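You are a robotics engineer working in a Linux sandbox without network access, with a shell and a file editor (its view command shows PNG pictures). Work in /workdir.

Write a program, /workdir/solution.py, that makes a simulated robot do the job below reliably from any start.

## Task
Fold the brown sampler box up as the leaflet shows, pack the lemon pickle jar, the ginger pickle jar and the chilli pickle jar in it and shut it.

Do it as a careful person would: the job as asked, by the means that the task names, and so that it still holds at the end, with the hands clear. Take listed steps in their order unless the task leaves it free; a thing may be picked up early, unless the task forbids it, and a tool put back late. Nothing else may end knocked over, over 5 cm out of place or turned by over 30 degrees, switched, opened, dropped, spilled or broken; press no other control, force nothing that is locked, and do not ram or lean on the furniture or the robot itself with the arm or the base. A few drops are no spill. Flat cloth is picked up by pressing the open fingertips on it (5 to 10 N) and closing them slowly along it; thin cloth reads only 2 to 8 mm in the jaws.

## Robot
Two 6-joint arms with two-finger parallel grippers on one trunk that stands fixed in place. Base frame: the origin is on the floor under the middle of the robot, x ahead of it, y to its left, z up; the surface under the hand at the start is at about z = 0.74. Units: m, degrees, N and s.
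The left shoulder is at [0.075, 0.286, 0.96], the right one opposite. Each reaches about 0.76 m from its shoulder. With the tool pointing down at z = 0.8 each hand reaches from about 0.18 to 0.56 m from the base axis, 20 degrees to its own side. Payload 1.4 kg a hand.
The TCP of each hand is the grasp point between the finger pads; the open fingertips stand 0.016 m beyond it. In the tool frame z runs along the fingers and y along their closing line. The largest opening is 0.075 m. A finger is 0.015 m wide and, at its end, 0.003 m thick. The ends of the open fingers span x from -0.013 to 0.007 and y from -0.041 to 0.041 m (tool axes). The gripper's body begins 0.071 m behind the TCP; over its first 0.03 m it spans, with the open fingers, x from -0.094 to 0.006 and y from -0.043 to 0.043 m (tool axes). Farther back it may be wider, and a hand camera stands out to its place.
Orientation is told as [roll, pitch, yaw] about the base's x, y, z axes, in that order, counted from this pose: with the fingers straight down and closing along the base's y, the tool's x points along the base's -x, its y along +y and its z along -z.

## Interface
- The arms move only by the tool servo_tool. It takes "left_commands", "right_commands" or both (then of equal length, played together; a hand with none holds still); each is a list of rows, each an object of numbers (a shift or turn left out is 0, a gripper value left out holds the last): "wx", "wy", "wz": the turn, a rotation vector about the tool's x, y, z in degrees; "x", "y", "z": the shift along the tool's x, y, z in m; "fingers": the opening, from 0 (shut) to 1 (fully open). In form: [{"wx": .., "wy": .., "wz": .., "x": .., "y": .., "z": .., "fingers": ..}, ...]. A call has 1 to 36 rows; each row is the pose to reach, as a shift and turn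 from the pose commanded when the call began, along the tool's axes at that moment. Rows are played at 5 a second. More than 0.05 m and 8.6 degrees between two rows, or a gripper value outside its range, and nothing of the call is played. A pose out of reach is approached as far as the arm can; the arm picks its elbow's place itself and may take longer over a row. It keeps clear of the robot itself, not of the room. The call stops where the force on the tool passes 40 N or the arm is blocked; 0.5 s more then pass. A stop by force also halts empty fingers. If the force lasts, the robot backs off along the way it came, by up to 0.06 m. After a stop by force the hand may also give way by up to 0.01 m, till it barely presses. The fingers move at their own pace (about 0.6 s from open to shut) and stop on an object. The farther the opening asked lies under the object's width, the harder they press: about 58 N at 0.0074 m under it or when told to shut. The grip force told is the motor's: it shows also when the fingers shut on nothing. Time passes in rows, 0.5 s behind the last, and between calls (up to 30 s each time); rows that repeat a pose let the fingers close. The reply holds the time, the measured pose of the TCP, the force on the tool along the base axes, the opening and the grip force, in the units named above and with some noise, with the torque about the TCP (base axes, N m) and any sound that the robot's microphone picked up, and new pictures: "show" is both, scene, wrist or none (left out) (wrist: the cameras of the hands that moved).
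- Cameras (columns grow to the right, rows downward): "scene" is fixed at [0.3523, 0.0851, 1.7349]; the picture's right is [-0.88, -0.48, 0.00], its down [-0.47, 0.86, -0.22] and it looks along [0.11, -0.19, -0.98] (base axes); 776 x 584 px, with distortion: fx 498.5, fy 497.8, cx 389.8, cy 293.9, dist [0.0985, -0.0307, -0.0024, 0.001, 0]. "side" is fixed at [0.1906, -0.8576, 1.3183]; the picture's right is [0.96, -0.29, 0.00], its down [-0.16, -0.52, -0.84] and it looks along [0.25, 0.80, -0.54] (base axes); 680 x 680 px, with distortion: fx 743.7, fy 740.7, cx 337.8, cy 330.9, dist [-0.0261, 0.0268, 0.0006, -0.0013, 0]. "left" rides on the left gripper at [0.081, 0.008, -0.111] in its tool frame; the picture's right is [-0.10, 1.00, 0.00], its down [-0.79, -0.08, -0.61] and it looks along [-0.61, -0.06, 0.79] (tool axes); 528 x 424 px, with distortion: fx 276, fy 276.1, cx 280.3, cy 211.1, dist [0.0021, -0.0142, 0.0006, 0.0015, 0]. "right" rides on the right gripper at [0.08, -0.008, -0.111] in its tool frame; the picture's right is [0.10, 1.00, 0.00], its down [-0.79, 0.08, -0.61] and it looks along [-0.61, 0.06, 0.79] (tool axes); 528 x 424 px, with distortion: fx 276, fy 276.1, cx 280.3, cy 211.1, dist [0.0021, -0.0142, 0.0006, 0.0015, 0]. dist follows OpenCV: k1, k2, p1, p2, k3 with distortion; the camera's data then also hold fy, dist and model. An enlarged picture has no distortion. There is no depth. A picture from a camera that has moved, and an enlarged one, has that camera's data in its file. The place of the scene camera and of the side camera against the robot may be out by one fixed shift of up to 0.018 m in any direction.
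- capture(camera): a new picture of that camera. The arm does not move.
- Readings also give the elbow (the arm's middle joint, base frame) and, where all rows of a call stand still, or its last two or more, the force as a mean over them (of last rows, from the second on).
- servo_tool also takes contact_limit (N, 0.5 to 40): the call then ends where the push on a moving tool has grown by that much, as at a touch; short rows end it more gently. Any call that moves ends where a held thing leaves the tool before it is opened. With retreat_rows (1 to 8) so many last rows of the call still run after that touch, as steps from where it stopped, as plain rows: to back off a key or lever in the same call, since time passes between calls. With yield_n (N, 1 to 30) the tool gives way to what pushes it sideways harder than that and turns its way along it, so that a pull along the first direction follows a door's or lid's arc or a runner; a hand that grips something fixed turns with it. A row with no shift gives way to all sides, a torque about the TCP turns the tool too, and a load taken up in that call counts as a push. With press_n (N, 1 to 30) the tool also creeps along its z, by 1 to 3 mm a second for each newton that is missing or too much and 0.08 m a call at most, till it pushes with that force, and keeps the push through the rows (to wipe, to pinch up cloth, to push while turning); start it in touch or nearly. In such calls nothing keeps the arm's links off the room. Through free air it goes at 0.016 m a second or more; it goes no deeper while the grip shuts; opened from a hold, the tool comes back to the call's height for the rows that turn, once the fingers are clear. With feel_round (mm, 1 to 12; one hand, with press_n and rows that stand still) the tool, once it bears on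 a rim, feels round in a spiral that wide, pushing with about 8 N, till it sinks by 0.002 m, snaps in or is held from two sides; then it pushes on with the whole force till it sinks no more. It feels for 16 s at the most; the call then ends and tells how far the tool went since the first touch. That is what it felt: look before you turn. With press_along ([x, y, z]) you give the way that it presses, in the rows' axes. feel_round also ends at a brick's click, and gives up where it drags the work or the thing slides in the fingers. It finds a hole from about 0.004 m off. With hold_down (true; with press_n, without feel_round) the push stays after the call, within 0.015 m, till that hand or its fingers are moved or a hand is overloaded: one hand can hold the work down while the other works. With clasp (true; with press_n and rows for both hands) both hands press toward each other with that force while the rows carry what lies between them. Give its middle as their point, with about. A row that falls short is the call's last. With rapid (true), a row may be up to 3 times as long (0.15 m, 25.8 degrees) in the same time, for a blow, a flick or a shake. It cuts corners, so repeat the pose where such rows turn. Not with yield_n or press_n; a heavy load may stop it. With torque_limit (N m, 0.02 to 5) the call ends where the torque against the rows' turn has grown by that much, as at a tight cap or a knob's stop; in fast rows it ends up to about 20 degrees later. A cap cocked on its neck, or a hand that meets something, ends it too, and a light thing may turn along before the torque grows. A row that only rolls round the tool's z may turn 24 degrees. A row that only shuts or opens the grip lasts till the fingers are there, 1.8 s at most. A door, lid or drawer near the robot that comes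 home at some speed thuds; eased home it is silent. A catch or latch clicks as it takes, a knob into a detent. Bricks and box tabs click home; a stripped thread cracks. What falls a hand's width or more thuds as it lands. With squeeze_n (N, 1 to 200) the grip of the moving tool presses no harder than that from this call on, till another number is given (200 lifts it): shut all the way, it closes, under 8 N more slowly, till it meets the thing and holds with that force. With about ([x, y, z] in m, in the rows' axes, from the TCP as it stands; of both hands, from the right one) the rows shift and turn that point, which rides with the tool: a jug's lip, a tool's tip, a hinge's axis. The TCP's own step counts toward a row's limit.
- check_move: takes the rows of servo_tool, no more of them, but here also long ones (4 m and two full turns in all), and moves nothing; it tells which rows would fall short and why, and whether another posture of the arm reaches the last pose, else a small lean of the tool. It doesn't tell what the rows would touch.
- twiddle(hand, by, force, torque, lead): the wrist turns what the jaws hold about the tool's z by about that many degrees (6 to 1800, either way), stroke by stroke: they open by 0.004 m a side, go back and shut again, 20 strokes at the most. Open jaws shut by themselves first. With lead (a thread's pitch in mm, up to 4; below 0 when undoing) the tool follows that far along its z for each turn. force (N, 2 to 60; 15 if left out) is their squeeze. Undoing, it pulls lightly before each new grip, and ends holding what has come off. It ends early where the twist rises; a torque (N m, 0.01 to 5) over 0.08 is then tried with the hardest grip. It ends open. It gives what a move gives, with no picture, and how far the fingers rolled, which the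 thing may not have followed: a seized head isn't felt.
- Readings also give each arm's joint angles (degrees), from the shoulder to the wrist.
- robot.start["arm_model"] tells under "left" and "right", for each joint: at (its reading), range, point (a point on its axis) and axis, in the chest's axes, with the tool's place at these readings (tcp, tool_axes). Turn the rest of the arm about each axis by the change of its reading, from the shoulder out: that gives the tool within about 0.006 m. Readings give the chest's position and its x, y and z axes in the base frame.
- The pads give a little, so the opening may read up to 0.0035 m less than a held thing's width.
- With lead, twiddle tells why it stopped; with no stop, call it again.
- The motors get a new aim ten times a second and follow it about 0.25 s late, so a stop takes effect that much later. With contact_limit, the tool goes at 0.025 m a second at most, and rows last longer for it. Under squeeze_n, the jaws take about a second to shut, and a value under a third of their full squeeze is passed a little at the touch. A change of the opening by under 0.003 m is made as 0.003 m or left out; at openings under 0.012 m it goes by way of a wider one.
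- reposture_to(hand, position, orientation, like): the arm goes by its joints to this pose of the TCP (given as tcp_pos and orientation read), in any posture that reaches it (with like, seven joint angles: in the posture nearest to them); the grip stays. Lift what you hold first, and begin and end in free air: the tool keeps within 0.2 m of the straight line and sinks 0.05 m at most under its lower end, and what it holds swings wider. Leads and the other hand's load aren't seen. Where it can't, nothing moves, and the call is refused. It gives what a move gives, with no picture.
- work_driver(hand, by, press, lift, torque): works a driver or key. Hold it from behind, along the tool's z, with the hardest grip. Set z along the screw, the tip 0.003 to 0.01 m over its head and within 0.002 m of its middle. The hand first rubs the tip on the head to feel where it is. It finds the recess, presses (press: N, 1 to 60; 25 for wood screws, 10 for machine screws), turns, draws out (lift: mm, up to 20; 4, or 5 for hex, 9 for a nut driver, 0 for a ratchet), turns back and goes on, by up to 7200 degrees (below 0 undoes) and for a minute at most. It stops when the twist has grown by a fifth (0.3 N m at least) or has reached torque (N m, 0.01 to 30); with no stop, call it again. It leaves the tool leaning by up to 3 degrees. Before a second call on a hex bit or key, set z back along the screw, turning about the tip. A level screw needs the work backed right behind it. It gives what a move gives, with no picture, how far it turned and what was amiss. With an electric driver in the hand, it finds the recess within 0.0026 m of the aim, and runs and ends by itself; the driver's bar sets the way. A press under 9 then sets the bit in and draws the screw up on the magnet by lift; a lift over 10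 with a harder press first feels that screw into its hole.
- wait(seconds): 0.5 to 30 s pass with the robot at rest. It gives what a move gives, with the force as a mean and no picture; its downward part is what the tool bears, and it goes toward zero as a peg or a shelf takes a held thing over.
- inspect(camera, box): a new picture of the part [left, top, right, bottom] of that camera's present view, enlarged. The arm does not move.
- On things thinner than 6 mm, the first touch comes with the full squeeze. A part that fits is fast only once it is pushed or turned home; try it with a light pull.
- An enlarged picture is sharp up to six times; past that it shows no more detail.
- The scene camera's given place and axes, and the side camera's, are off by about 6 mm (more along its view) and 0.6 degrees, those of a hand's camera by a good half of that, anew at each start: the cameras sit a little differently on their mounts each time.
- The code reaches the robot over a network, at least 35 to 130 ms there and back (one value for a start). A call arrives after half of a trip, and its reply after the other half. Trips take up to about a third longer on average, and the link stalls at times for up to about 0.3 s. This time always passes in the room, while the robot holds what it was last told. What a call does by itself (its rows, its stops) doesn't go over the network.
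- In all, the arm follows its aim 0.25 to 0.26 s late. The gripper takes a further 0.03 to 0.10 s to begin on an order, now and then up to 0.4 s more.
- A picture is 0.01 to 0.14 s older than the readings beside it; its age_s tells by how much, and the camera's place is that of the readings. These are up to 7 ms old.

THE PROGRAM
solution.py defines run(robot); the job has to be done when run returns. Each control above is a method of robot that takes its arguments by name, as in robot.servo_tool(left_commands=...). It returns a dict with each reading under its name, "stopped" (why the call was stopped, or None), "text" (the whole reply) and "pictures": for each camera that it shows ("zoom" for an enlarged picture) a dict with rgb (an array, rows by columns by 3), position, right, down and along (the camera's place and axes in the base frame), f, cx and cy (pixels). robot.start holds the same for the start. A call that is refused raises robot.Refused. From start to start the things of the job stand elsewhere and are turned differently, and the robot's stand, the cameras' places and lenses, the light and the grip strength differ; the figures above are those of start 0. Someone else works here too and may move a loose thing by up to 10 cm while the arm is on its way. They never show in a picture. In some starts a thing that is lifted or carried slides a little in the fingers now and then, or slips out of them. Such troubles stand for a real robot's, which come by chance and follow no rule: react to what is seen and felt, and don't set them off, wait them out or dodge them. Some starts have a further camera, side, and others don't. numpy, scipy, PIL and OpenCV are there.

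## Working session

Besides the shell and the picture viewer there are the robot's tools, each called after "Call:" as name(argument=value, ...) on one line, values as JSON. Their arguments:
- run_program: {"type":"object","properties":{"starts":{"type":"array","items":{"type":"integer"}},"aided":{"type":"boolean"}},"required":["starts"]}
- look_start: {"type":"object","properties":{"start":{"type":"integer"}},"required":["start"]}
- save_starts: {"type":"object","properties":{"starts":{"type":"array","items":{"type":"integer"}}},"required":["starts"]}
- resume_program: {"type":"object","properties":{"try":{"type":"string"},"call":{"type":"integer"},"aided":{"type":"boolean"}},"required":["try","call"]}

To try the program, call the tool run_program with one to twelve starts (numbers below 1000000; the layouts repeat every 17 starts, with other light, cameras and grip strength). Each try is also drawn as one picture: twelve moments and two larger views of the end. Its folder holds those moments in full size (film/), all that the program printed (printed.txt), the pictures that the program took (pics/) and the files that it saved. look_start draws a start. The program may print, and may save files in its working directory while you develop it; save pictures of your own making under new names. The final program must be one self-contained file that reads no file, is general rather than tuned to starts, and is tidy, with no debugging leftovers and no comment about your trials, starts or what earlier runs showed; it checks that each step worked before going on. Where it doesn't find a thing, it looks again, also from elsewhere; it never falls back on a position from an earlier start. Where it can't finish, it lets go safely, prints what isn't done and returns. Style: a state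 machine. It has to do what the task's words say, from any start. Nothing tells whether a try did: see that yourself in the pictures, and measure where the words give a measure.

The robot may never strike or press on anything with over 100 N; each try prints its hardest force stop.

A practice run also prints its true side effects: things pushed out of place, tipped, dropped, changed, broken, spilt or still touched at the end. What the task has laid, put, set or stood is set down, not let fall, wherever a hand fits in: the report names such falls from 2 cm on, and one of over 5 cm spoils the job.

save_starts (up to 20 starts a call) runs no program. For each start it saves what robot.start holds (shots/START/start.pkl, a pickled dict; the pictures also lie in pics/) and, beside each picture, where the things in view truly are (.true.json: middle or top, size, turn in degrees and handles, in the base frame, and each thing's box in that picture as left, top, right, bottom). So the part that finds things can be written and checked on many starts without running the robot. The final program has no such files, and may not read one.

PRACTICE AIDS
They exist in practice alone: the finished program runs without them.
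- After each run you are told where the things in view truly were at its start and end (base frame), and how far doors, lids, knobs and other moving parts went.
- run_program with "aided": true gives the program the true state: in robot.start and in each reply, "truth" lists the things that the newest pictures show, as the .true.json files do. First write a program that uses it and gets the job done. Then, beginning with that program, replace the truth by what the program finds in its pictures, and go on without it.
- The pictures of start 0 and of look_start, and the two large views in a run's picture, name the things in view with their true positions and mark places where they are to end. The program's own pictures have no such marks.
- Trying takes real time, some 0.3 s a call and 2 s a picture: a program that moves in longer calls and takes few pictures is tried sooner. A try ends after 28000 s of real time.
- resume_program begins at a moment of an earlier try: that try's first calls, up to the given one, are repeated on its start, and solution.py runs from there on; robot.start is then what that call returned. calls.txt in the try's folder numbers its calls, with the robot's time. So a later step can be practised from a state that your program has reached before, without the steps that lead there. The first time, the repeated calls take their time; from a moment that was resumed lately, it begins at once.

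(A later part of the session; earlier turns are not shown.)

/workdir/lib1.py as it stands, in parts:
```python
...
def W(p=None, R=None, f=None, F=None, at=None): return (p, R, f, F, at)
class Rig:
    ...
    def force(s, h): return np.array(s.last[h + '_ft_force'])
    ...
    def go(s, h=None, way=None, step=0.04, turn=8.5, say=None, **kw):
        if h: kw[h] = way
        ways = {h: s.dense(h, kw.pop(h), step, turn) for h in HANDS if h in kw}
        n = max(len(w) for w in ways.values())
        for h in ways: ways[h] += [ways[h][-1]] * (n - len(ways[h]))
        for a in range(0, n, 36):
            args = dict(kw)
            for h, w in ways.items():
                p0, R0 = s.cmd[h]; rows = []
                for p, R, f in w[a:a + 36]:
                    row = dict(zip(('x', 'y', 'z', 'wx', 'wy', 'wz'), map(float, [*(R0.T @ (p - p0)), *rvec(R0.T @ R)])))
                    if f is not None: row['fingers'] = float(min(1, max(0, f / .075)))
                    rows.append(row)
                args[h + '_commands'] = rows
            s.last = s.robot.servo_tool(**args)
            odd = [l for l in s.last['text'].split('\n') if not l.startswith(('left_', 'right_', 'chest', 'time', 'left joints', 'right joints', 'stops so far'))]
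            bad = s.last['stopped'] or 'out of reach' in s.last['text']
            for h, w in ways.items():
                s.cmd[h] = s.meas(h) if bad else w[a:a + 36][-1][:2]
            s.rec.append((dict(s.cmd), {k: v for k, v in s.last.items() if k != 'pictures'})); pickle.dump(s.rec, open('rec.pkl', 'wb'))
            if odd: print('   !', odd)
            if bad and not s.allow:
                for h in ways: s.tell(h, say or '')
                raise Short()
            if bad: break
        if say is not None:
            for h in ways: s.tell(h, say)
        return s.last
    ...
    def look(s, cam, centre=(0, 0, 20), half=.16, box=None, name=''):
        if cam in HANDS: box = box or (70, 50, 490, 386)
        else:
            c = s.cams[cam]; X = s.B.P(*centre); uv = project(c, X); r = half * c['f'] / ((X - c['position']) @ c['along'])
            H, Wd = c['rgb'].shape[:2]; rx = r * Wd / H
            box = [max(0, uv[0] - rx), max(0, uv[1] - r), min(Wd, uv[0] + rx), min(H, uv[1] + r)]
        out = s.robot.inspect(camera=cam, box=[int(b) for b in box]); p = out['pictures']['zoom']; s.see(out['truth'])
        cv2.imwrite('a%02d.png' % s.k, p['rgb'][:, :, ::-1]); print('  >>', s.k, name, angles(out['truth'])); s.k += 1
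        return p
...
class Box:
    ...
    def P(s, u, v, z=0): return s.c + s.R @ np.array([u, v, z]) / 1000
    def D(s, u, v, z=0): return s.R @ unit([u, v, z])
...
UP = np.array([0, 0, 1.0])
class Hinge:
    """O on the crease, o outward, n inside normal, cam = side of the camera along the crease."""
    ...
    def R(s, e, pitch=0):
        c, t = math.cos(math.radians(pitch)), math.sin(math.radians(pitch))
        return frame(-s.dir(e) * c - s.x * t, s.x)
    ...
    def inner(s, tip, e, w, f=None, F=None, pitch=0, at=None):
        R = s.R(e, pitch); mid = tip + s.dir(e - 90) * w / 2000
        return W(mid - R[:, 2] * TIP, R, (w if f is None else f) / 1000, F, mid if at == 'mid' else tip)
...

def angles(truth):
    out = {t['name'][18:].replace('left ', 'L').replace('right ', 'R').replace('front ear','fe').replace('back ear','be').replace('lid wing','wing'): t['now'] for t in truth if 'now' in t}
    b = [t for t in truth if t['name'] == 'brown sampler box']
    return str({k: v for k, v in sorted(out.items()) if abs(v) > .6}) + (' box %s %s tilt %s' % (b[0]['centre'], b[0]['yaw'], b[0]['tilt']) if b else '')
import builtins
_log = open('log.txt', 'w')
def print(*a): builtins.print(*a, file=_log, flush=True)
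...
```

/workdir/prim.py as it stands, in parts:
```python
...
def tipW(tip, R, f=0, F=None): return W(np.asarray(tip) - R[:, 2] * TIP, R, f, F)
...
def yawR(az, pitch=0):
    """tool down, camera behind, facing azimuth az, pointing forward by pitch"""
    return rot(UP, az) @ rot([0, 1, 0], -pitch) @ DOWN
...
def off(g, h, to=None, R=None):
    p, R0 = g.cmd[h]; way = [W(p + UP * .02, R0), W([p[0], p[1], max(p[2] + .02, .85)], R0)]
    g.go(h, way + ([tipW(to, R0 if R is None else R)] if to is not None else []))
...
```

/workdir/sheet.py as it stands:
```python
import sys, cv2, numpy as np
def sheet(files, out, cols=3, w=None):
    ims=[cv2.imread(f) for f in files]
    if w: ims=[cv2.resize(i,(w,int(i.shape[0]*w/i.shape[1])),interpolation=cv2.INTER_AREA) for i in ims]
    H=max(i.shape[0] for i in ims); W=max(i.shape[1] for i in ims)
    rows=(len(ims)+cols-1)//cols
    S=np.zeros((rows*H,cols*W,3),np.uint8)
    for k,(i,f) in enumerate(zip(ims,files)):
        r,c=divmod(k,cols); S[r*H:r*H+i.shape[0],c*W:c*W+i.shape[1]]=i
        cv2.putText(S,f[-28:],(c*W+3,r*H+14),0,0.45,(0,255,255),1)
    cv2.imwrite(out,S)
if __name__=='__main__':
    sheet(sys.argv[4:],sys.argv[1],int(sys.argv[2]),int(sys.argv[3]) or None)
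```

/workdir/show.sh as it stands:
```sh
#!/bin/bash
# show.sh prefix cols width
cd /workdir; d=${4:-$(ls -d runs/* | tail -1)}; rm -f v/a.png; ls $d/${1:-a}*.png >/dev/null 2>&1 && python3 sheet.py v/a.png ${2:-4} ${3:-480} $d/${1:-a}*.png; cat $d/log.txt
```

```bash
cd /workdir && ./show.sh a 4 480
```

```text
resumed 0.0007 /workdir/runs/031_start0/rec.pkl
a       t332.6 l tip(82 -2 48) z(-0.50 -0.02 -0.87) F(-1 0 4) T(0.1 0.2 0.0) w50.5 g2
  >> 0  {'Lbe': 82.3, 'Lfe': 89.3, 'Lside': 87.1, 'Lwing': 1.2, 'Rbe': 73.7, 'Rfe': 104.1, 'Rside': 77.6, 'front wall': 87.1, 'inner wall': 12.0, 'wall top': 60.0} box [0.388, -0.096, 0.741] 173.0 tilt 0
b       t335.0 l tip(91 -0 38) z(-0.32 -0.01 -0.95) F(-5 2 15) T(0.0 0.6 -0.0) w41.3 g6
  >> 1  {'Lbe': 82.3, 'Lfe': 88.5, 'Lside': 87.7, 'Lwing': 1.2, 'Rbe': 73.6, 'Rfe': 103.4, 'Rside': 89.6, 'front wall': 79.6, 'inner wall': 28.3, 'wall top': 78.9} box [0.388, -0.096, 0.741] 173.0 tilt 0
c       t337.4 l tip(86 2 38) z(-0.16 0.02 -0.99) F(-2 0 27) T(-0.1 0.7 -0.0) w31.0 g5
  >> 2  {'Lbe': 82.3, 'Lfe': 91.9, 'Lside': 88.1, 'Lwing': 1.2, 'Rbe': 73.6, 'Rfe': 106.1, 'Rside': 92.0, 'front wall': 83.4, 'inner wall': 38.2, 'wall top': 73.9} box [0.388, -0.096, 0.741] 173.0 tilt 0
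d       t339.8 l tip(84 4 33) z(-0.04 0.02 -1.00) F(-1 -0 31) T(-0.3 0.8 0.0) w23.1 g34
  >> 3  {'Lbe': 82.3, 'Lfe': 97.1, 'Lside': 87.3, 'Lwing': 1.2, 'Rbe': 73.6, 'Rfe': 104.2, 'Rside': 92.2, 'front wall': 90.8, 'inner wall': 104.2, 'wall top': 20.7} box [0.388, -0.096, 0.741] 173.0 tilt 0
   ! ['stopped in row 5 (left hand): the force on the tool passed its limit at 42 N (the readings are from after the stop); the commanded pose is now the measured one']
e       t341.5 l tip(80 2 42) z(-0.04 0.02 -1.00) F(1 -5 15) T(0.0 0.2 -0.1) w17.8 g46
MOVE FELL SHORT
```

```bash
cd /workdir
cat > e13.py <<'E'
def main(robot):
    g=Rig(robot,0); B=g.B
    H=Hinge(B.P(86.5,0,1.5),B.D(1,0),UP,B.D(0,1))
    def at(v,z,f,p=0,u=81): return tipW(B.P(u,v,z),H.R(90,p),f/1000)
    g.go('left',[at(0,18,13),at(0,18,13)]+[at(v,18,13) for v in (15,30,45)],say='slide'); g.look('left')
    g.go('left',[at(45,18,13,-p) for p in (8,16,22)]+[at(45,18,8,-22)]*3,say='lean'); g.look('left'); g.look('side',(60,0,20),half=.1)
    for z in (12,6,0,-6,-12):
        g.go('left',[at(45,z+3,8,-24),at(45,z,8,-24)],say='press'); g.look('left')
        if g.force('left')[2]>28: break
    g.go('left',[at(45,20,8,-22),at(45,20,25,-22),at(45,20,25,-22)],say='ease'); g.look('left'); g.look('side',(60,0,20),half=.1)
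E
cat lib1.py prim.py e13.py > solution.py
```

```text
(no output)
```

Call:
resume_program(try="031_start0", call=172, aided=true)

```text
start 0: the program ran to its end; ended at 339 s after 2 calls; force stops 0; side effects: sampler front is still touched; sampler inner is still touched; sampler left side is still touched; picture: runs/035_start0/film.png
truly, at the start (base frame, m): brown sampler box middle [0.341, -0.12, 0.741], turned 148.0 degrees; lemon pickle jar middle [0.472, 0.058, 0.76], turned 74.0 degrees; brown sampler box inside top [0.34, -0.122, 0.743], turned 148.0 degrees; ginger pickle jar middle [0.641, -0.131, 0.76], turned -167.0 degrees; chilli pickle jar middle [0.616, 0.123, 0.76], turned -70.0 degrees; brown sampler box back wall middle [0.282, -0.215, 0.741], turned to -0.0 degrees (shut 90.0, open 0.0); brown sampler box left back ear middle [0.372, -0.27, 0.741], turned to 0.0 degrees (shut 90.0, open 0.0); brown sampler box left side middle [0.431, -0.176, 0.741], turned to 0.0 degrees (shut 90.0, open 0.0); brown sampler box lid middle [0.226, -0.305, 0.741], turned to 0.0 degrees (shut 90.0, open 0.0); brown sampler box right back ear middle [0.192, -0.158, 0.741], turned to 0.0 degrees (shut 90.0, open 0.0); brown sampler box left lid wing middle [0.306, -0.358, 0.741], turned to 0.0 degrees (shut 90.0, open 0.0); brown sampler box right front ear middle [0.31, 0.031, 0.741], turned to -0.0 degrees (shut 90.0, open 0.0); brown sampler box right side middle [0.25, -0.064, 0.741], turned to 0.0 degrees (shut 90.0, open 0.0); brown sampler box front wall middle [0.399, -0.026, 0.741], turned to -0.0 degrees (shut 90.0, open 0.0); brown sampler box left front ear middle [0.49, -0.081, 0.741], turned to -0.0 degrees (shut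 90.0, open 0.0); brown sampler box right lid wing middle [0.143, -0.257, 0.741], turned to 0.0 degrees (shut 90.0, open 0.0)
truly, at the end (base frame, m): brown sampler box middle [0.388, -0.096, 0.742], turned 173.0 degrees; lemon pickle jar middle [0.521, 0.19, 0.76], turned 89.0 degrees; brown sampler box inside top [0.388, -0.098, 0.743], turned 173.0 degrees; ginger pickle jar middle [0.641, -0.131, 0.76], turned -167.0 degrees; chilli pickle jar middle [0.616, 0.123, 0.76], turned -70.0 degrees; brown sampler box inner wall middle [0.398, -0.02, 0.769], turned to 103.9 degrees (shut 90.0, open 0.0); brown sampler box front wall middle [0.399, -0.01, 0.766], turned to 89.3 degrees (shut 90.0, open 0.0); brown sampler box wall top middle [0.399, -0.013, 0.792], turned to 68.1 degrees (shut 90.0, open 0.0); brown sampler box left side middle [0.47, -0.107, 0.766], turned to 87.8 degrees (shut 90.0, open 0.0); brown sampler box right front ear middle [0.346, -0.007, 0.767], turned to 89.6 degrees (shut 90.0, open 0.0); brown sampler box left back ear middle [0.432, -0.19, 0.767], turned to 82.3 degrees (shut 90.0, open 0.0); brown sampler box left front ear middle [0.451, -0.02, 0.767], turned to 89.7 degrees (shut 90.0, open 0.0); brown sampler box right side middle [0.306, -0.086, 0.766], turned to 88.1 degrees (shut 90.0, open 0.0); brown sampler box back wall middle [0.374, -0.207, 0.742], turned to 0.1 degrees (shut 90.0, open 0.0); brown sampler box right back ear middle [0.321, -0.179, 0.767], turned to 73.6 degrees (shut 90.0, open 0.0); brown sampler box left lid wing middle [0.455, -0.327, 0.742], turned to 1.2 degrees (shut 90.0, open 0.0)
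truly, parts that move: brown sampler box back wall turns from 90 (shut) to 0 (open) degrees: -0 at the start, -0 to 0.1 on the way, 0.1 at the end; brown sampler box left back ear turns from 90 (shut) to 0 (open) degrees: 0 at the start, 0 to 82.3 on the way, 82.3 at the end; brown sampler box left side turns from 90 (shut) to 0 (open) degrees: 0 at the start, 0 to 87.9 on the way, 87.8 at the end; brown sampler box lid turns from 90 (shut) to 0 (open) degrees: 0 at the start, 0 to 0 on the way, 0 at the end; brown sampler box right back ear turns from 90 (shut) to 0 (open) degrees: 0 at the start, 0 to 73.6 on the way, 73.6 at the end; brown sampler box left lid wing turns from 90 (shut) to 0 (open) degrees: 0 at the start, 0 to 1.2 on the way, 1.2 at the end; brown sampler box right front ear turns from 90 (shut) to 0 (open) degrees: -0 at the start, -0 to 89.7 on the way, 89.6 at the end; brown sampler box right side turns from 90 (shut) to 0 (open) degrees: 0 at the start, 0 to 88.2 on the way, 88.1 at the end
```

```bash
cd /workdir && ./show.sh a 5 400
```

```text
resumed 0.0006 /workdir/runs/031_start0/rec.pkl
   ! ['stopped in row 1 (left hand): the held thing left the tool; the commanded pose is now the measured one']
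slide   t339.3 l tip(84 5 23) z(-0.01 0.01 -1.00) F(0 0 0) T(-0.0 0.0 0.0) w13.5 g3
MOVE FELL SHORT
```

View /workdir/v/a.png

```text
The path /workdir/v/a.png does not exist. Please provide a valid path.
```

```bash
cd /workdir && sed -i "s/\[at(0,18,13),at(0,18,13)\]+\[at(v,18,13)/[at(0,20,18),at(0,20,18)]+[at(v,18,18)/; s/at(45,18,13,-p)/at(45,18,18,-p)/" e13.py && cat lib1.py prim.py e13.py > solution.py
```

```text
(no output)
```

Call:
resume_program(try="031_start0", call=172, aided=true)

```text
start 0: the program ran to its end; ended at 341 s after 4 calls; force stops 0; side effects: sampler front is still touched; sampler inner is still touched; sampler left side is still touched; picture: runs/036_start0/film.png
truly, at the start (base frame, m): brown sampler box middle [0.341, -0.12, 0.741], turned 148.0 degrees; lemon pickle jar middle [0.472, 0.058, 0.76], turned 74.0 degrees; brown sampler box inside top [0.34, -0.122, 0.743], turned 148.0 degrees; ginger pickle jar middle [0.641, -0.131, 0.76], turned -167.0 degrees; chilli pickle jar middle [0.616, 0.123, 0.76], turned -70.0 degrees; brown sampler box back wall middle [0.282, -0.215, 0.741], turned to -0.0 degrees (shut 90.0, open 0.0); brown sampler box left back ear middle [0.372, -0.27, 0.741], turned to 0.0 degrees (shut 90.0, open 0.0); brown sampler box left side middle [0.431, -0.176, 0.741], turned to 0.0 degrees (shut 90.0, open 0.0); brown sampler box lid middle [0.226, -0.305, 0.741], turned to 0.0 degrees (shut 90.0, open 0.0); brown sampler box right back ear middle [0.192, -0.158, 0.741], turned to 0.0 degrees (shut 90.0, open 0.0); brown sampler box left lid wing middle [0.306, -0.358, 0.741], turned to 0.0 degrees (shut 90.0, open 0.0); brown sampler box right front ear middle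 [0.31, 0.031, 0.741], turned to -0.0 degrees (shut 90.0, open 0.0); brown sampler box right side middle [0.25, -0.064, 0.741], turned to 0.0 degrees (shut 90.0, open 0.0); brown sampler box front wall middle [0.399, -0.026, 0.741], turned to -0.0 degrees (shut 90.0, open 0.0); brown sampler box left front ear middle [0.49, -0.081, 0.741], turned to -0.0 degrees (shut 90.0, open 0.0); brown sampler box right lid wing middle [0.143, -0.257, 0.741], turned to 0.0 degrees (shut 90.0, open 0.0)
truly, at the end (base frame, m): brown sampler box middle [0.387, -0.097, 0.742], turned 173.0 degrees; lemon pickle jar middle [0.521, 0.19, 0.76], turned 89.0 degrees; brown sampler box inside top [0.387, -0.099, 0.743], turned 173.0 degrees; ginger pickle jar middle [0.641, -0.131, 0.76], turned -167.0 degrees; chilli pickle jar middle [0.616, 0.123, 0.76], turned -70.0 degrees; brown sampler box right front ear middle [0.344, -0.008, 0.768], turned to 89.5 degrees (shut 90.0, open 0.0); brown sampler box inner wall middle [0.396, -0.022, 0.77], turned to 103.8 degrees (shut 90.0, open 0.0); brown sampler box front wall middle [0.397, -0.011, 0.766], turned to 89.1 degrees (shut 90.0, open 0.0); brown sampler box wall top middle [0.397, -0.013, 0.792], turned to 63.2 degrees (shut 90.0, open 0.0); brown sampler box left side middle [0.469, -0.107, 0.766], turned to 87.5 degrees (shut 90.0, open 0.0); brown sampler box left back ear middle [0.432, -0.19, 0.767], turned to 82.3 degrees (shut 90.0, open 0.0); brown sampler box left front ear middle [0.45, -0.02, 0.767], turned to 89.5 degrees (shut 90.0, open 0.0); brown sampler box right side middle [0.305, -0.087, 0.767], turned to 87.6 degrees (shut 90.0, open 0.0); brown sampler box back wall middle [0.374, -0.208, 0.742], turned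 to 0.1 degrees (shut 90.0, open 0.0); brown sampler box right back ear middle [0.32, -0.181, 0.767], turned to 73.6 degrees (shut 90.0, open 0.0); brown sampler box left lid wing middle [0.456, -0.327, 0.742], turned to 1.2 degrees (shut 90.0, open 0.0)
truly, parts that move: brown sampler box back wall turns from 90 (shut) to 0 (open) degrees: -0 at the start, -0 to 0.1 on the way, 0.1 at the end; brown sampler box left back ear turns from 90 (shut) to 0 (open) degrees: 0 at the start, 0 to 82.3 on the way, 82.3 at the end; brown sampler box left side turns from 90 (shut) to 0 (open) degrees: 0 at the start, 0 to 87.9 on the way, 87.5 at the end; brown sampler box lid turns from 90 (shut) to 0 (open) degrees: 0 at the start, 0 to 0 on the way, 0 at the end; brown sampler box right back ear turns from 90 (shut) to 0 (open) degrees: 0 at the start, 0 to 73.6 on the way, 73.6 at the end; brown sampler box left lid wing turns from 90 (shut) to 0 (open) degrees: 0 at the start, 0 to 1.2 on the way, 1.2 at the end; brown sampler box right front ear turns from 90 (shut) to 0 (open) degrees: -0 at the start, -0 to 89.7 on the way, 89.5 at the end; brown sampler box right side turns from 90 (shut) to 0 (open) degrees: 0 at the start, 0 to 88.2 on the way, 87.6 at the end
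```

```bash
cd /workdir && ./show.sh a 5 400
```

```text
resumed 0.0006 /workdir/runs/031_start0/rec.pkl
slide   t339.8 l tip(79 27 16) z(-0.00 -0.07 -1.00) F(-2 -7 -2) T(-0.1 -0.0 0.0) w18.2 g3
  >> 0  {'Lbe': 82.3, 'Lfe': 89.5, 'Lside': 87.5, 'Lwing': 1.2, 'Rbe': 73.6, 'Rfe': 89.5, 'Rside': 87.6, 'front wall': 89.0, 'inner wall': 103.6, 'wall top': 63.2} box [0.387, -0.097, 0.742] 173.0 tilt 0
   ! ['left hand out of reach, approached as far as the arm can: row 2 (row 2: the arm would meet the other arm; short by 0.003 m and 10.0 degrees)']
lean    t341.0 l tip(81 33 16) z(-0.00 0.06 -1.00) F(4 3 2) T(-0.1 -0.0 0.0) w18.2 g3
MOVE FELL SHORT
```

View /workdir/v/a.png

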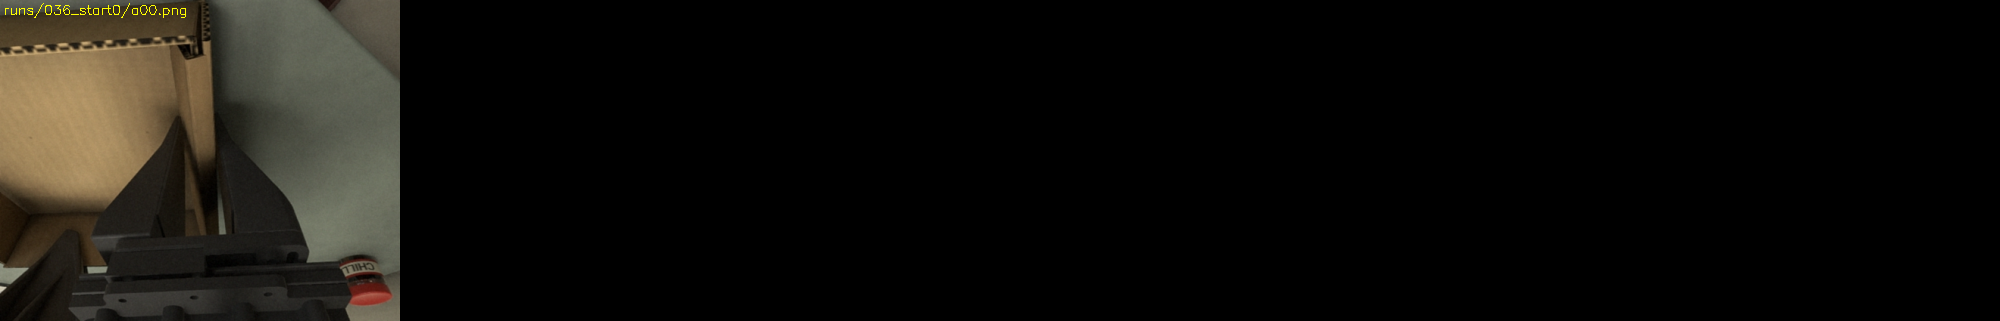

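```bash
cd /workdir && cat > e13.py <<'E'
def main(robot):
    g=Rig(robot,0); B=g.B; g.allow=True
    H=Hinge(B.P(86.5,0,1.5),B.D(1,0),UP,B.D(0,1))
    def at(v,z,f,p=0,u=81): return tipW(B.P(u,v,z),H.R(90,p),f/1000)
    p,R=g.cmd['right']; g.go('right',[W(p+UP*.008,R,.03)]*3); off(g,'right',B.P(-200,0,120),yawR(20,0))
    g.go('left',[at(42,18,18,0)]+[at(42,18,18,-p) for p in (8,16,20)]+[at(42,18,8,-20)]*3,say='lean'); g.look('left'); g.look('side',(60,0,20),half=.1)
    for p,z in ((22,12),(24,8),(26,4),(28,0),(30,-2),(32,-4),(34,-4)):
        g.go('left',[at(42,z+2,8,-p+1),at(42,z,8,-p)],say='press'); g.look('left')
        if g.force('left')[2]>30 or g.ang['wall top']>86: break
    g.look('side',(60,0,20),half=.1)
    g.go('left',[at(42,20,8,-20),at(42,20,25,-20),at(42,20,25,-20)],say='ease'); g.look('left'); g.look('side',(60,0,20),half=.1)
E
cat lib1.py prim.py e13.py > solution.py; tail -4 runs/036_start0/calls.txt
```

```text
173 338.1 s capture
174 339.8 s servo_tool
175 339.9 s inspect
176 341.0 s servo_tool
```

Call:
resume_program(try="036_start0", call=174, aided=true)

```text
start 0: the program ran to its end; ended at 352 s after 24 calls; force stops 0; side effects: sampler front is still touched; sampler inner is still touched; picture: runs/037_start0/film.png
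truly, at the start (base frame, m): brown sampler box middle [0.341, -0.12, 0.741], turned 148.0 degrees; lemon pickle jar middle [0.472, 0.058, 0.76], turned 74.0 degrees; brown sampler box inside top [0.34, -0.122, 0.743], turned 148.0 degrees; ginger pickle jar middle [0.641, -0.131, 0.76], turned -167.0 degrees; chilli pickle jar middle [0.616, 0.123, 0.76], turned -70.0 degrees; brown sampler box back wall middle [0.282, -0.215, 0.741], turned to -0.0 degrees (shut 90.0, open 0.0); brown sampler box left back ear middle [0.372, -0.27, 0.741], turned to 0.0 degrees (shut 90.0, open 0.0); brown sampler box left side middle [0.431, -0.176, 0.741], turned to 0.0 degrees (shut 90.0, open 0.0); brown sampler box lid middle [0.226, -0.305, 0.741], turned to 0.0 degrees (shut 90.0, open 0.0); brown sampler box right back ear middle [0.192, -0.158, 0.741], turned to 0.0 degrees (shut 90.0, open 0.0); brown sampler box left lid wing middle [0.306, -0.358, 0.741], turned to 0.0 degrees (shut 90.0, open 0.0); brown sampler box right front ear middle [0.31, 0.031, 0.741], turned to -0.0 degrees (shut 90.0, open 0.0); brown sampler box right side middle [0.25, -0.064, 0.741], turned to 0.0 degrees (shut 90.0, open 0.0); brown sampler box front wall middle [0.399, -0.026, 0.741], turned to -0.0 degrees (shut 90.0, open 0.0); brown sampler box left front ear middle [0.49, -0.081, 0.741], turned to -0.0 degrees (shut 90.0, open 0.0); brown sampler box right lid wing middle [0.143, -0.257, 0.741], turned to 0.0 degrees (shut 90.0, open 0.0)
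truly, at the end (base frame, m): brown sampler box middle [0.374, -0.097, 0.744], turned 175.0 degrees; lemon pickle jar middle [0.521, 0.19, 0.76], turned 89.0 degrees; brown sampler box inside top [0.374, -0.099, 0.745], turned 175.0 degrees; ginger pickle jar middle [0.641, -0.131, 0.76], turned -167.0 degrees; chilli pickle jar middle [0.616, 0.123, 0.76], turned -70.0 degrees; brown sampler box inner wall middle [0.382, -0.017, 0.771], turned to 112.6 degrees (shut 90.0, open 0.0); brown sampler box right front ear middle [0.329, -0.009, 0.769], turned to 89.7 degrees (shut 90.0, open 0.0); brown sampler box front wall middle [0.382, -0.011, 0.768], turned to 90.1 degrees (shut 90.0, open 0.0); brown sampler box wall top middle [0.382, -0.014, 0.793], turned to 67.4 degrees (shut 90.0, open 0.0); brown sampler box left side middle [0.456, -0.105, 0.768], turned to 88.2 degrees (shut 90.0, open 0.0); brown sampler box left back ear middle [0.421, -0.189, 0.769], turned to 82.2 degrees (shut 90.0, open 0.0); brown sampler box left front ear middle [0.435, -0.019, 0.768], turned to 89.7 degrees (shut 90.0, open 0.0); brown sampler box right side middle [0.292, -0.09, 0.769], turned to 88.2 degrees (shut 90.0, open 0.0); brown sampler box back wall middle [0.364, -0.208, 0.744], turned to -0.8 degrees (shut 90.0, open 0.0); brown sampler box right back ear middle [0.31, -0.183, 0.77], turned to 73.6 degrees (shut 90.0, open 0.0); brown sampler box left lid wing middle [0.45, -0.326, 0.743], turned to 1.2 degrees (shut 90.0, open 0.0)
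truly, parts that move: brown sampler box back wall turns from 90 (shut) to 0 (open) degrees: -0 at the start, -0.8 to 0.4 on the way, -0.8 at the end; brown sampler box left back ear turns from 90 (shut) to 0 (open) degrees: 0 at the start, 0 to 82.3 on the way, 82.2 at the end; brown sampler box left side turns from 90 (shut) to 0 (open) degrees: 0 at the start, 0 to 88.2 on the way, 88.2 at the end; brown sampler box lid turns from 90 (shut) to 0 (open) degrees: 0 at the start, 0 to 0 on the way, 0 at the end; brown sampler box right back ear turns from 90 (shut) to 0 (open) degrees: 0 at the start, 0 to 73.6 on the way, 73.6 at the end; brown sampler box left lid wing turns from 90 (shut) to 0 (open) degrees: 0 at the start, 0 to 1.2 on the way, 1.2 at the end; brown sampler box right front ear turns from 90 (shut) to 0 (open) degrees: -0 at the start, -0 to 89.7 on the way, 89.7 at the end; brown sampler box right side turns from 90 (shut) to 0 (open) degrees: 0 at the start, 0 to 88.2 on the way, 88.2 at the end
```

```bash
cd /workdir && ./show.sh a 6 330
```

```text
resumed 0.0003 /workdir/runs/036_start0/rec.pkl
   ! ['right hand out of reach, approached as far as the arm can: row 1 (row 1: the arm would meet the other arm; short by 0.018 m and 0.0 degrees)']
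   ! ['left hand out of reach, approached as far as the arm can: row 2 (row 2: the arm would meet the other arm; short by 0.002 m and 8.0 degrees)']
lean    t343.1 l tip(82 41 18) z(0.01 -0.01 -1.00) F(4 5 2) T(-0.1 0.0 -0.0) w18.2 g2
  >> 0  {'Lbe': 82.3, 'Lfe': 89.5, 'Lside': 87.6, 'Lwing': 1.2, 'Rbe': 73.6, 'Rfe': 89.5, 'Rside': 87.6, 'front wall': 89.0, 'inner wall': 103.1, 'wall top': 63.4} box [0.375, -0.093, 0.743] 175.0 tilt 1
  >> 1  {'Lbe': 82.3, 'Lfe': 89.5, 'Lside': 87.6, 'Lwing': 1.2, 'Rbe': 73.6, 'Rfe': 89.5, 'Rside': 87.6, 'front wall': 89.0, 'inner wall': 103.1, 'wall top': 63.4} box [0.375, -0.093, 0.743] 175.0 tilt 1
   ! ['left hand out of reach, approached as far as the arm can: row 1 (row 1: the arm would meet the other arm; short by 0.002 m and 7.0 degrees)']
press   t344.3 l tip(80 26 18) z(0.00 -0.01 -1.00) F(1 1 1) T(-0.0 -0.1 -0.0) w8.6 g35
  >> 2  {'Lbe': 82.2, 'Lfe': 89.7, 'Lside': 88.2, 'Lwing': 1.2, 'Rbe': 73.6, 'Rfe': 89.7, 'Rside': 88.2, 'back wall': -0.8, 'front wall': 90.1, 'inner wall': 112.6, 'wall top': 67.3} box [0.375, -0.097, 0.744] 175.0 tilt 0
   ! ['left hand out of reach, approached as far as the arm can: row 1 (row 1: the arm would meet the other arm; short by 0.003 m and 8.0 degrees)']
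press   t345.3 l tip(84 26 18) z(0.00 -0.01 -1.00) F(1 1 1) T(0.0 -0.1 0.0) w8.6 g36
  >> 3  {'Lbe': 82.2, 'Lfe': 89.7, 'Lside': 88.2, 'Lwing': 1.2, 'Rbe': 73.6, 'Rfe': 89.7, 'Rside': 88.2, 'back wall': -0.8, 'front wall': 90.1, 'inner wall': 112.6, 'wall top': 67.4} box [0.375, -0.097, 0.744] 175.0 tilt 0
   ! ['left hand out of reach, approached as far as the arm can: row 1 (row 1: the arm would meet the other arm; short by 0.004 m and 6.0 degrees)']
press   t346.3 l tip(84 26 18) z(0.00 -0.01 -1.00) F(1 1 0) T(0.0 -0.1 0.0) w8.6 g35
  >> 4  {'Lbe': 82.2, 'Lfe': 89.7, 'Lside': 88.2, 'Lwing': 1.2, 'Rbe': 73.6, 'Rfe': 89.7, 'Rside': 88.2, 'back wall': -0.8, 'front wall': 90.1, 'inner wall': 112.6, 'wall top': 67.4} box [0.374, -0.097, 0.744] 175.0 tilt 0
   ! ['left hand out of reach, approached as far as the arm can: row 1 (row 1: the arm would meet the other arm; short by 0.005 m and 7.0 degrees)']
press   t347.5 l tip(84 25 18) z(0.00 -0.01 -1.00) F(2 2 1) T(-0.0 -0.1 0.0) w8.6 g35
  >> 5  {'Lbe': 82.2, 'Lfe': 89.7, 'Lside': 88.2, 'Lwing': 1.2, 'Rbe': 73.6, 'Rfe': 89.7, 'Rside': 88.2, 'back wall': -0.8, 'front wall': 90.1, 'inner wall': 112.6, 'wall top': 67.4} box [0.374, -0.097, 0.744] 175.0 tilt 0
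   ! ['left hand out of reach, approached as far as the arm can: row 1 (row 1: the arm would meet the other arm; short by 0.005 m and 7.0 degrees)']
press   t348.5 l tip(84 25 18) z(0.00 -0.01 -1.00) F(1 0 0) T(-0.0 -0.1 0.0) w8.6 g35
  >> 6  {'Lbe': 82.2, 'Lfe': 89.7, 'Lside': 88.2, 'Lwing': 1.2, 'Rbe': 73.6, 'Rfe': 89.7, 'Rside': 88.2, 'back wall': -0.8, 'front wall': 90.1, 'inner wall': 112.6, 'wall top': 67.4} box [0.374, -0.097, 0.744] 175.0 tilt 0
   ! ['left hand out of reach, approached as far as the arm can: row 1 (row 1: the arm would meet the other arm; short by 0.006 m and 8.0 degrees)']
press   t349.5 l tip(84 25 18) z(0.00 -0.01 -1.00) F(2 1 -0) T(-0.0 -0.1 0.0) w8.6 g36
  >> 7  {'Lbe': 82.2, 'Lfe': 89.7, 'Lside': 88.2, 'Lwing': 1.2, 'Rbe': 73.6, 'Rfe': 89.7, 'Rside': 88.2, 'back wall': -0.8, 'front wall': 90.1, 'inner wall': 112.6, 'wall top': 67.4} box [0.374, -0.097, 0.744] 175.0 tilt 0
   ! ['left hand out of reach, approached as far as the arm can: row 1 (row 1: the arm would meet the other arm; short by 0.006 m and 8.0 degrees)']
press   t350.6 l tip(85 25 18) z(0.00 -0.01 -1.00) F(1 2 1) T(-0.0 -0.1 0.0) w8.6 g35
  >> 8  {'Lbe': 82.2, 'Lfe': 89.7, 'Lside': 88.2, 'Lwing': 1.2, 'Rbe': 73.6, 'Rfe': 89.7, 'Rside': 88.2, 'back wall': -0.8, 'front wall': 90.1, 'inner wall': 112.6, 'wall top': 67.4} box [0.374, -0.097, 0.744] 175.0 tilt 0
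  >> 9  {'Lbe': 82.2, 'Lfe': 89.7, 'Lside': 88.2, 'Lwing': 1.2, 'Rbe': 73.6, 'Rfe': 89.7, 'Rside': 88.2, 'back wall': -0.8, 'front wall': 90.1, 'inner wall': 112.6, 'wall top': 67.4} box [0.374, -0.097, 0.744] 175.0 tilt 0
   ! ['left hand out of reach, approached as far as the arm can: row 1 (row 1: the arm would meet the other arm; short by 0.001 m and 7.0 degrees)']
ease    t351.8 l tip(85 25 18) z(0.00 -0.01 -1.00) F(1 1 0) T(-0.0 -0.1 0.0) w8.6 g36
  >> 10  {'Lbe': 82.2, 'Lfe': 89.7, 'Lside': 88.2, 'Lwing': 1.2, 'Rbe': 73.6, 'Rfe': 89.7, 'Rside': 88.2, 'back wall': -0.8, 'front wall': 90.1, 'inner wall': 112.6, 'wall top': 67.4} box [0.374, -0.097, 0.744] 175.0 tilt 0
  >> 11  {'Lbe': 82.2, 'Lfe': 89.7, 'Lside': 88.2, 'Lwing': 1.2, 'Rbe': 73.6, 'Rfe': 89.7, 'Rside': 88.2, 'back wall': -0.8, 'front wall': 90.1, 'inner wall': 112.6, 'wall top': 67.4} box [0.374, -0.097, 0.744] 175.0 tilt 0
```

View /workdir/v/a.png

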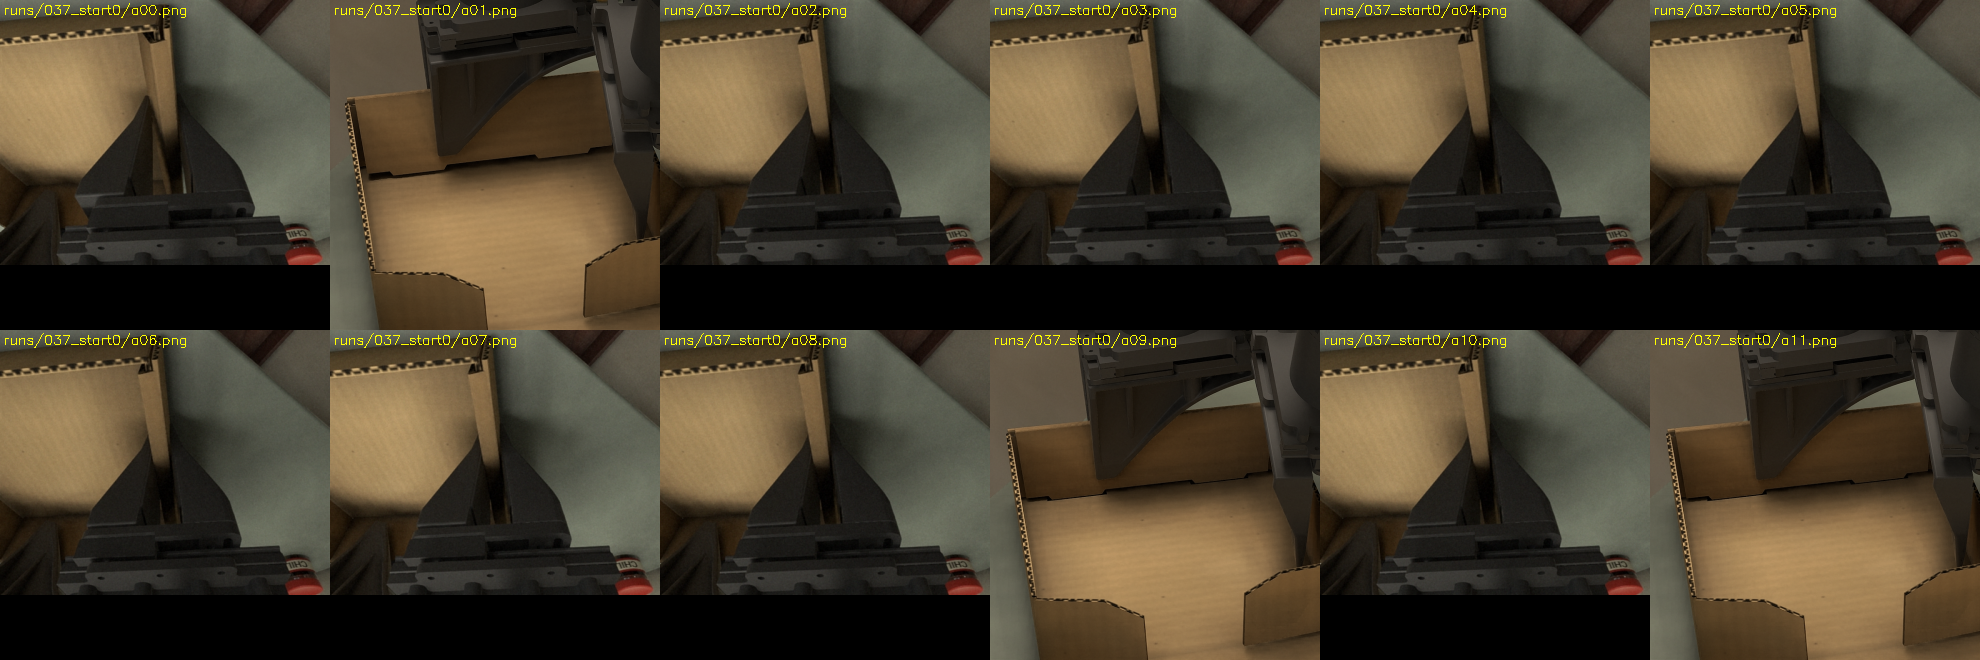

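```bash
cd /workdir && python3 - <<'E'
s=open('lib1.py').read()
s=s.replace("print('  >>', s.k, name, angles(out['truth'])); s.k += 1","print('  >>', s.k, name, angles(out['truth'])); s.k += 1")
s=s.replace("if odd: print('   !', odd)","if odd: print('   !', ' | '.join(odd).replace('out of reach, approached as far as the arm can','OOR').replace('; the commanded pose is now the measured one','').replace(' (the readings are from after the stop)','')[:230])")
a=s.index('def angles(truth)'); b=s.index('import builtins')
s=s[:a]+'''_seen = {}
def angles(truth):
    out = {t['name'][18:].replace('left ', 'L').replace('right ', 'R').replace('front ear','fe').replace('back ear','be').replace('lid wing','wing').replace(' wall','').replace('wall ','').replace('lid flap','flap'): t['now'] for t in truth if 'now' in t}
    txt = ' '.join('%s=%.0f' % (k, v) for k, v in sorted(out.items()) if abs(v - _seen.get(k, 0)) > 1)
    _seen.update({k: v for k, v in out.items() if abs(v - _seen.get(k, 0)) > 1})
    for t in truth:
        if t['name'] == 'brown sampler box':
            b = np.r_[np.array(t['centre']) * 1000, t['yaw'] - 90, t['tilt']]
            if np.abs(b - _seen.get('box', 0)).max() > 1.5: txt += ' box ' + ' '.join('%.0f' % x for x in b); _seen['box'] = b
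    return txt
'''+s[b:]
open('lib1.py','w').write(s)
E
cat > e13.py <<'E'
def main(robot):
    g=Rig(robot,0); B=g.B
    H=Hinge(B.P(86.5,0,1.5),B.D(1,0),UP,B.D(0,1))
    def at(v,z,f,p=0,u=81): return tipW(B.P(u,v,z),H.R(90,p),f/1000)
    g.go('left',[at(0,20,18),at(0,20,18)]+[at(v,18,18) for v in (15,30,45,60,60)],say='slide')
    p,R=g.cmd['right']; g.go('right',[W(p+UP*.008,R,.03)]*3+[W(p-R[:,2]*.07+B.D(-1,0)*.02,R),tipW(B.P(-220,0,120),yawR(20,0))])
    g.go('left',[at(45,18,18,0)]+[at(45,18,18,-p) for p in (8,16,20)]+[at(45,18,8,-20)]*3,say='lean'); g.look('left'); g.look('side',(60,0,20),half=.1)
    for p,z in ((22,12),(24,8),(26,4),(28,0),(30,-2),(32,-4),(34,-4)):
        g.go('left',[at(45,z+2,8,-p+1),at(45,z,8,-p)],say='press'); g.look('left')
        if g.force('left')[2]>30 or g.ang['wall top']>86: break
    g.look('side',(60,0,20),half=.1)
    g.go('left',[at(45,20,8,-20),at(45,20,25,-20),at(45,20,25,-20)],say='ease'); g.look('left'); g.look('side',(60,0,20),half=.1)
E
cat lib1.py prim.py e13.py > solution.py
```

```text
(no output)
```

Call:
resume_program(try="031_start0", call=172, aided=true)

```text
start 0: the program ran to its end; ended at 348 s after 7 calls; force stops 0; side effects: sampler front is still touched; sampler inner is still touched; picture: runs/038_start0/film.png
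truly, at the start (base frame, m): brown sampler box middle [0.341, -0.12, 0.741], turned 148.0 degrees; lemon pickle jar middle [0.472, 0.058, 0.76], turned 74.0 degrees; brown sampler box inside top [0.34, -0.122, 0.743], turned 148.0 degrees; ginger pickle jar middle [0.641, -0.131, 0.76], turned -167.0 degrees; chilli pickle jar middle [0.616, 0.123, 0.76], turned -70.0 degrees; brown sampler box back wall middle [0.282, -0.215, 0.741], turned to -0.0 degrees (shut 90.0, open 0.0); brown sampler box left back ear middle [0.372, -0.27, 0.741], turned to 0.0 degrees (shut 90.0, open 0.0); brown sampler box left side middle [0.431, -0.176, 0.741], turned to 0.0 degrees (shut 90.0, open 0.0); brown sampler box lid middle [0.226, -0.305, 0.741], turned to 0.0 degrees (shut 90.0, open 0.0); brown sampler box right back ear middle [0.192, -0.158, 0.741], turned to 0.0 degrees (shut 90.0, open 0.0); brown sampler box left lid wing middle [0.306, -0.358, 0.741], turned to 0.0 degrees (shut 90.0, open 0.0); brown sampler box right front ear middle [0.31, 0.031, 0.741], turned to -0.0 degrees (shut 90.0, open 0.0); brown sampler box right side middle [0.25, -0.064, 0.741], turned to 0.0 degrees (shut 90.0, open 0.0); brown sampler box front wall middle [0.399, -0.026, 0.741], turned to -0.0 degrees (shut 90.0, open 0.0); brown sampler box left front ear middle [0.49, -0.081, 0.741], turned to -0.0 degrees (shut 90.0, open 0.0); brown sampler box right lid wing middle [0.143, -0.257, 0.741], turned to 0.0 degrees (shut 90.0, open 0.0)
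truly, at the end (base frame, m): brown sampler box middle [0.387, -0.102, 0.743], turned 175.0 degrees; lemon pickle jar middle [0.521, 0.19, 0.76], turned 89.0 degrees; brown sampler box inside top [0.386, -0.103, 0.744], turned 175.0 degrees; ginger pickle jar middle [0.641, -0.131, 0.76], turned -167.0 degrees; chilli pickle jar middle [0.616, 0.123, 0.76], turned -70.0 degrees; brown sampler box right front ear middle [0.341, -0.014, 0.767], turned to 89.7 degrees (shut 90.0, open 0.0); brown sampler box inner wall middle [0.394, -0.021, 0.769], turned to 112.9 degrees (shut 90.0, open 0.0); brown sampler box front wall middle [0.394, -0.015, 0.766], turned to 90.1 degrees (shut 90.0, open 0.0); brown sampler box wall top middle [0.394, -0.018, 0.792], turned to 67.0 degrees (shut 90.0, open 0.0); brown sampler box left front ear middle [0.447, -0.023, 0.767], turned to 89.7 degrees (shut 90.0, open 0.0); brown sampler box right side middle [0.305, -0.094, 0.767], turned to 88.2 degrees (shut 90.0, open 0.0); brown sampler box lid middle [0.367, -0.318, 0.743], turned to -0.3 degrees (shut 90.0, open 0.0); brown sampler box left side middle [0.469, -0.109, 0.767], turned to 88.2 degrees (shut 90.0, open 0.0); brown sampler box right lid wing middle [0.271, -0.313, 0.743], turned to 0.6 degrees (shut 90.0, open 0.0); brown sampler box back wall middle [0.377, -0.213, 0.744], turned to -1.2 degrees (shut 90.0, open 0.0); brown sampler box left lid wing middle [0.462, -0.33, 0.743], turned to 1.2 degrees (shut 90.0, open 0.0)
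truly, parts that move: brown sampler box back wall turns from 90 (shut) to 0 (open) degrees: -0 at the start, -1.2 to 0.1 on the way, -1.2 at the end; brown sampler box left back ear turns from 90 (shut) to 0 (open) degrees: 0 at the start, 0 to 82.3 on the way, 82.3 at the end; brown sampler box left side turns from 90 (shut) to 0 (open) degrees: 0 at the start, 0 to 88.2 on the way, 88.2 at the end; brown sampler box lid turns from 90 (shut) to 0 (open) degrees: 0 at the start, -0.3 to 0.1 on the way, -0.3 at the end; brown sampler box right back ear turns from 90 (shut) to 0 (open) degrees: 0 at the start, 0 to 73.6 on the way, 73.6 at the end; brown sampler box left lid wing turns from 90 (shut) to 0 (open) degrees: 0 at the start, 0 to 1.2 on the way, 1.2 at the end; brown sampler box right front ear turns from 90 (shut) to 0 (open) degrees: -0 at the start, -0 to 89.7 on the way, 89.7 at the end; brown sampler box right side turns from 90 (shut) to 0 (open) degrees: 0 at the start, 0 to 88.2 on the way, 88.2 at the end
```

```bash
cd /workdir && ./show.sh a 6 330
```

```text
resumed 0.0006 /workdir/runs/031_start0/rec.pkl
slide   t340.1 l tip(78 44 16) z(-0.01 -0.07 -1.00) F(-1 -6 -2) T(-0.1 0.0 0.0) w18.2 g3
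lean    t346.2 l tip(79 44 20) z(-0.01 0.33 -0.95) F(-3 -4 6) T(-0.4 -0.1 -0.1) w8.6 g34
  >> 0  Lfe=90 Lside=88 Lwing=1 Rfe=90 Rside=88 back=-1 front=90 inner=113 top=67 box 387 -102 743 85 1
  >> 1  
   ! left hand OOR: row 1 (row 1: joint 4 at its end (1 is at the shoulder); short by 0.003 m and 1.0 degrees)
press   t347.6 l tip(87 41 20) z(0.00 0.33 -0.94) F(-3 -5 5) T(-0.4 -0.0 -0.1) w8.6 g34
MOVE FELL SHORT
```

View /workdir/v/a.png

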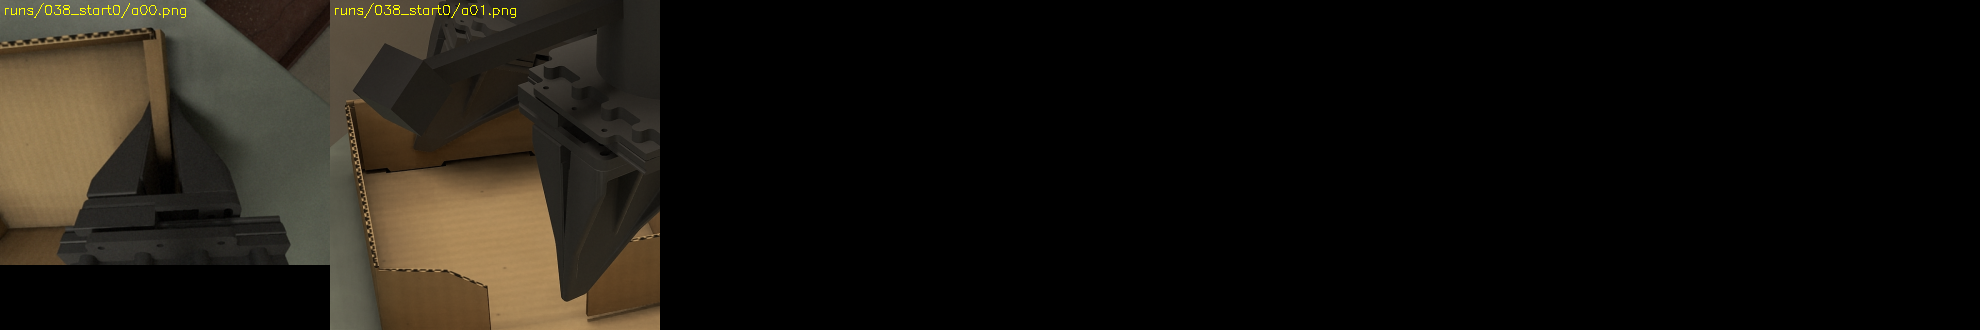

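```bash
cd /workdir && cat > e13.py <<'E'
def main(robot):
    g=Rig(robot,0); B=g.B
    H=Hinge(B.P(86.5,0,1.5),B.D(1,0),UP,B.D(0,1))
    def at(u,z,w,e=90,f=None): return H.inner(B.P(u,0,z),e,w,f)
    for u,z,w in ((57,26,33),(60,22,29),(63,17,26),(66,12,23),(69,7,20),(72,2,16),(75,-2,12),(77,-5,8)):
        g.go('left',[at(u,z,w,88)],say='s'); g.look('left')
    g.go('left',[at(77,-3,8,88,f=0)]*3,say='shut'); g.look('left')
    g.go('left',[at(70,10,25)]*3,say='ease'); g.look('left'); g.look('side',(60,0,20),half=.1)
E
cat lib1.py prim.py e13.py > solution.py
```

```text
(no output)
```

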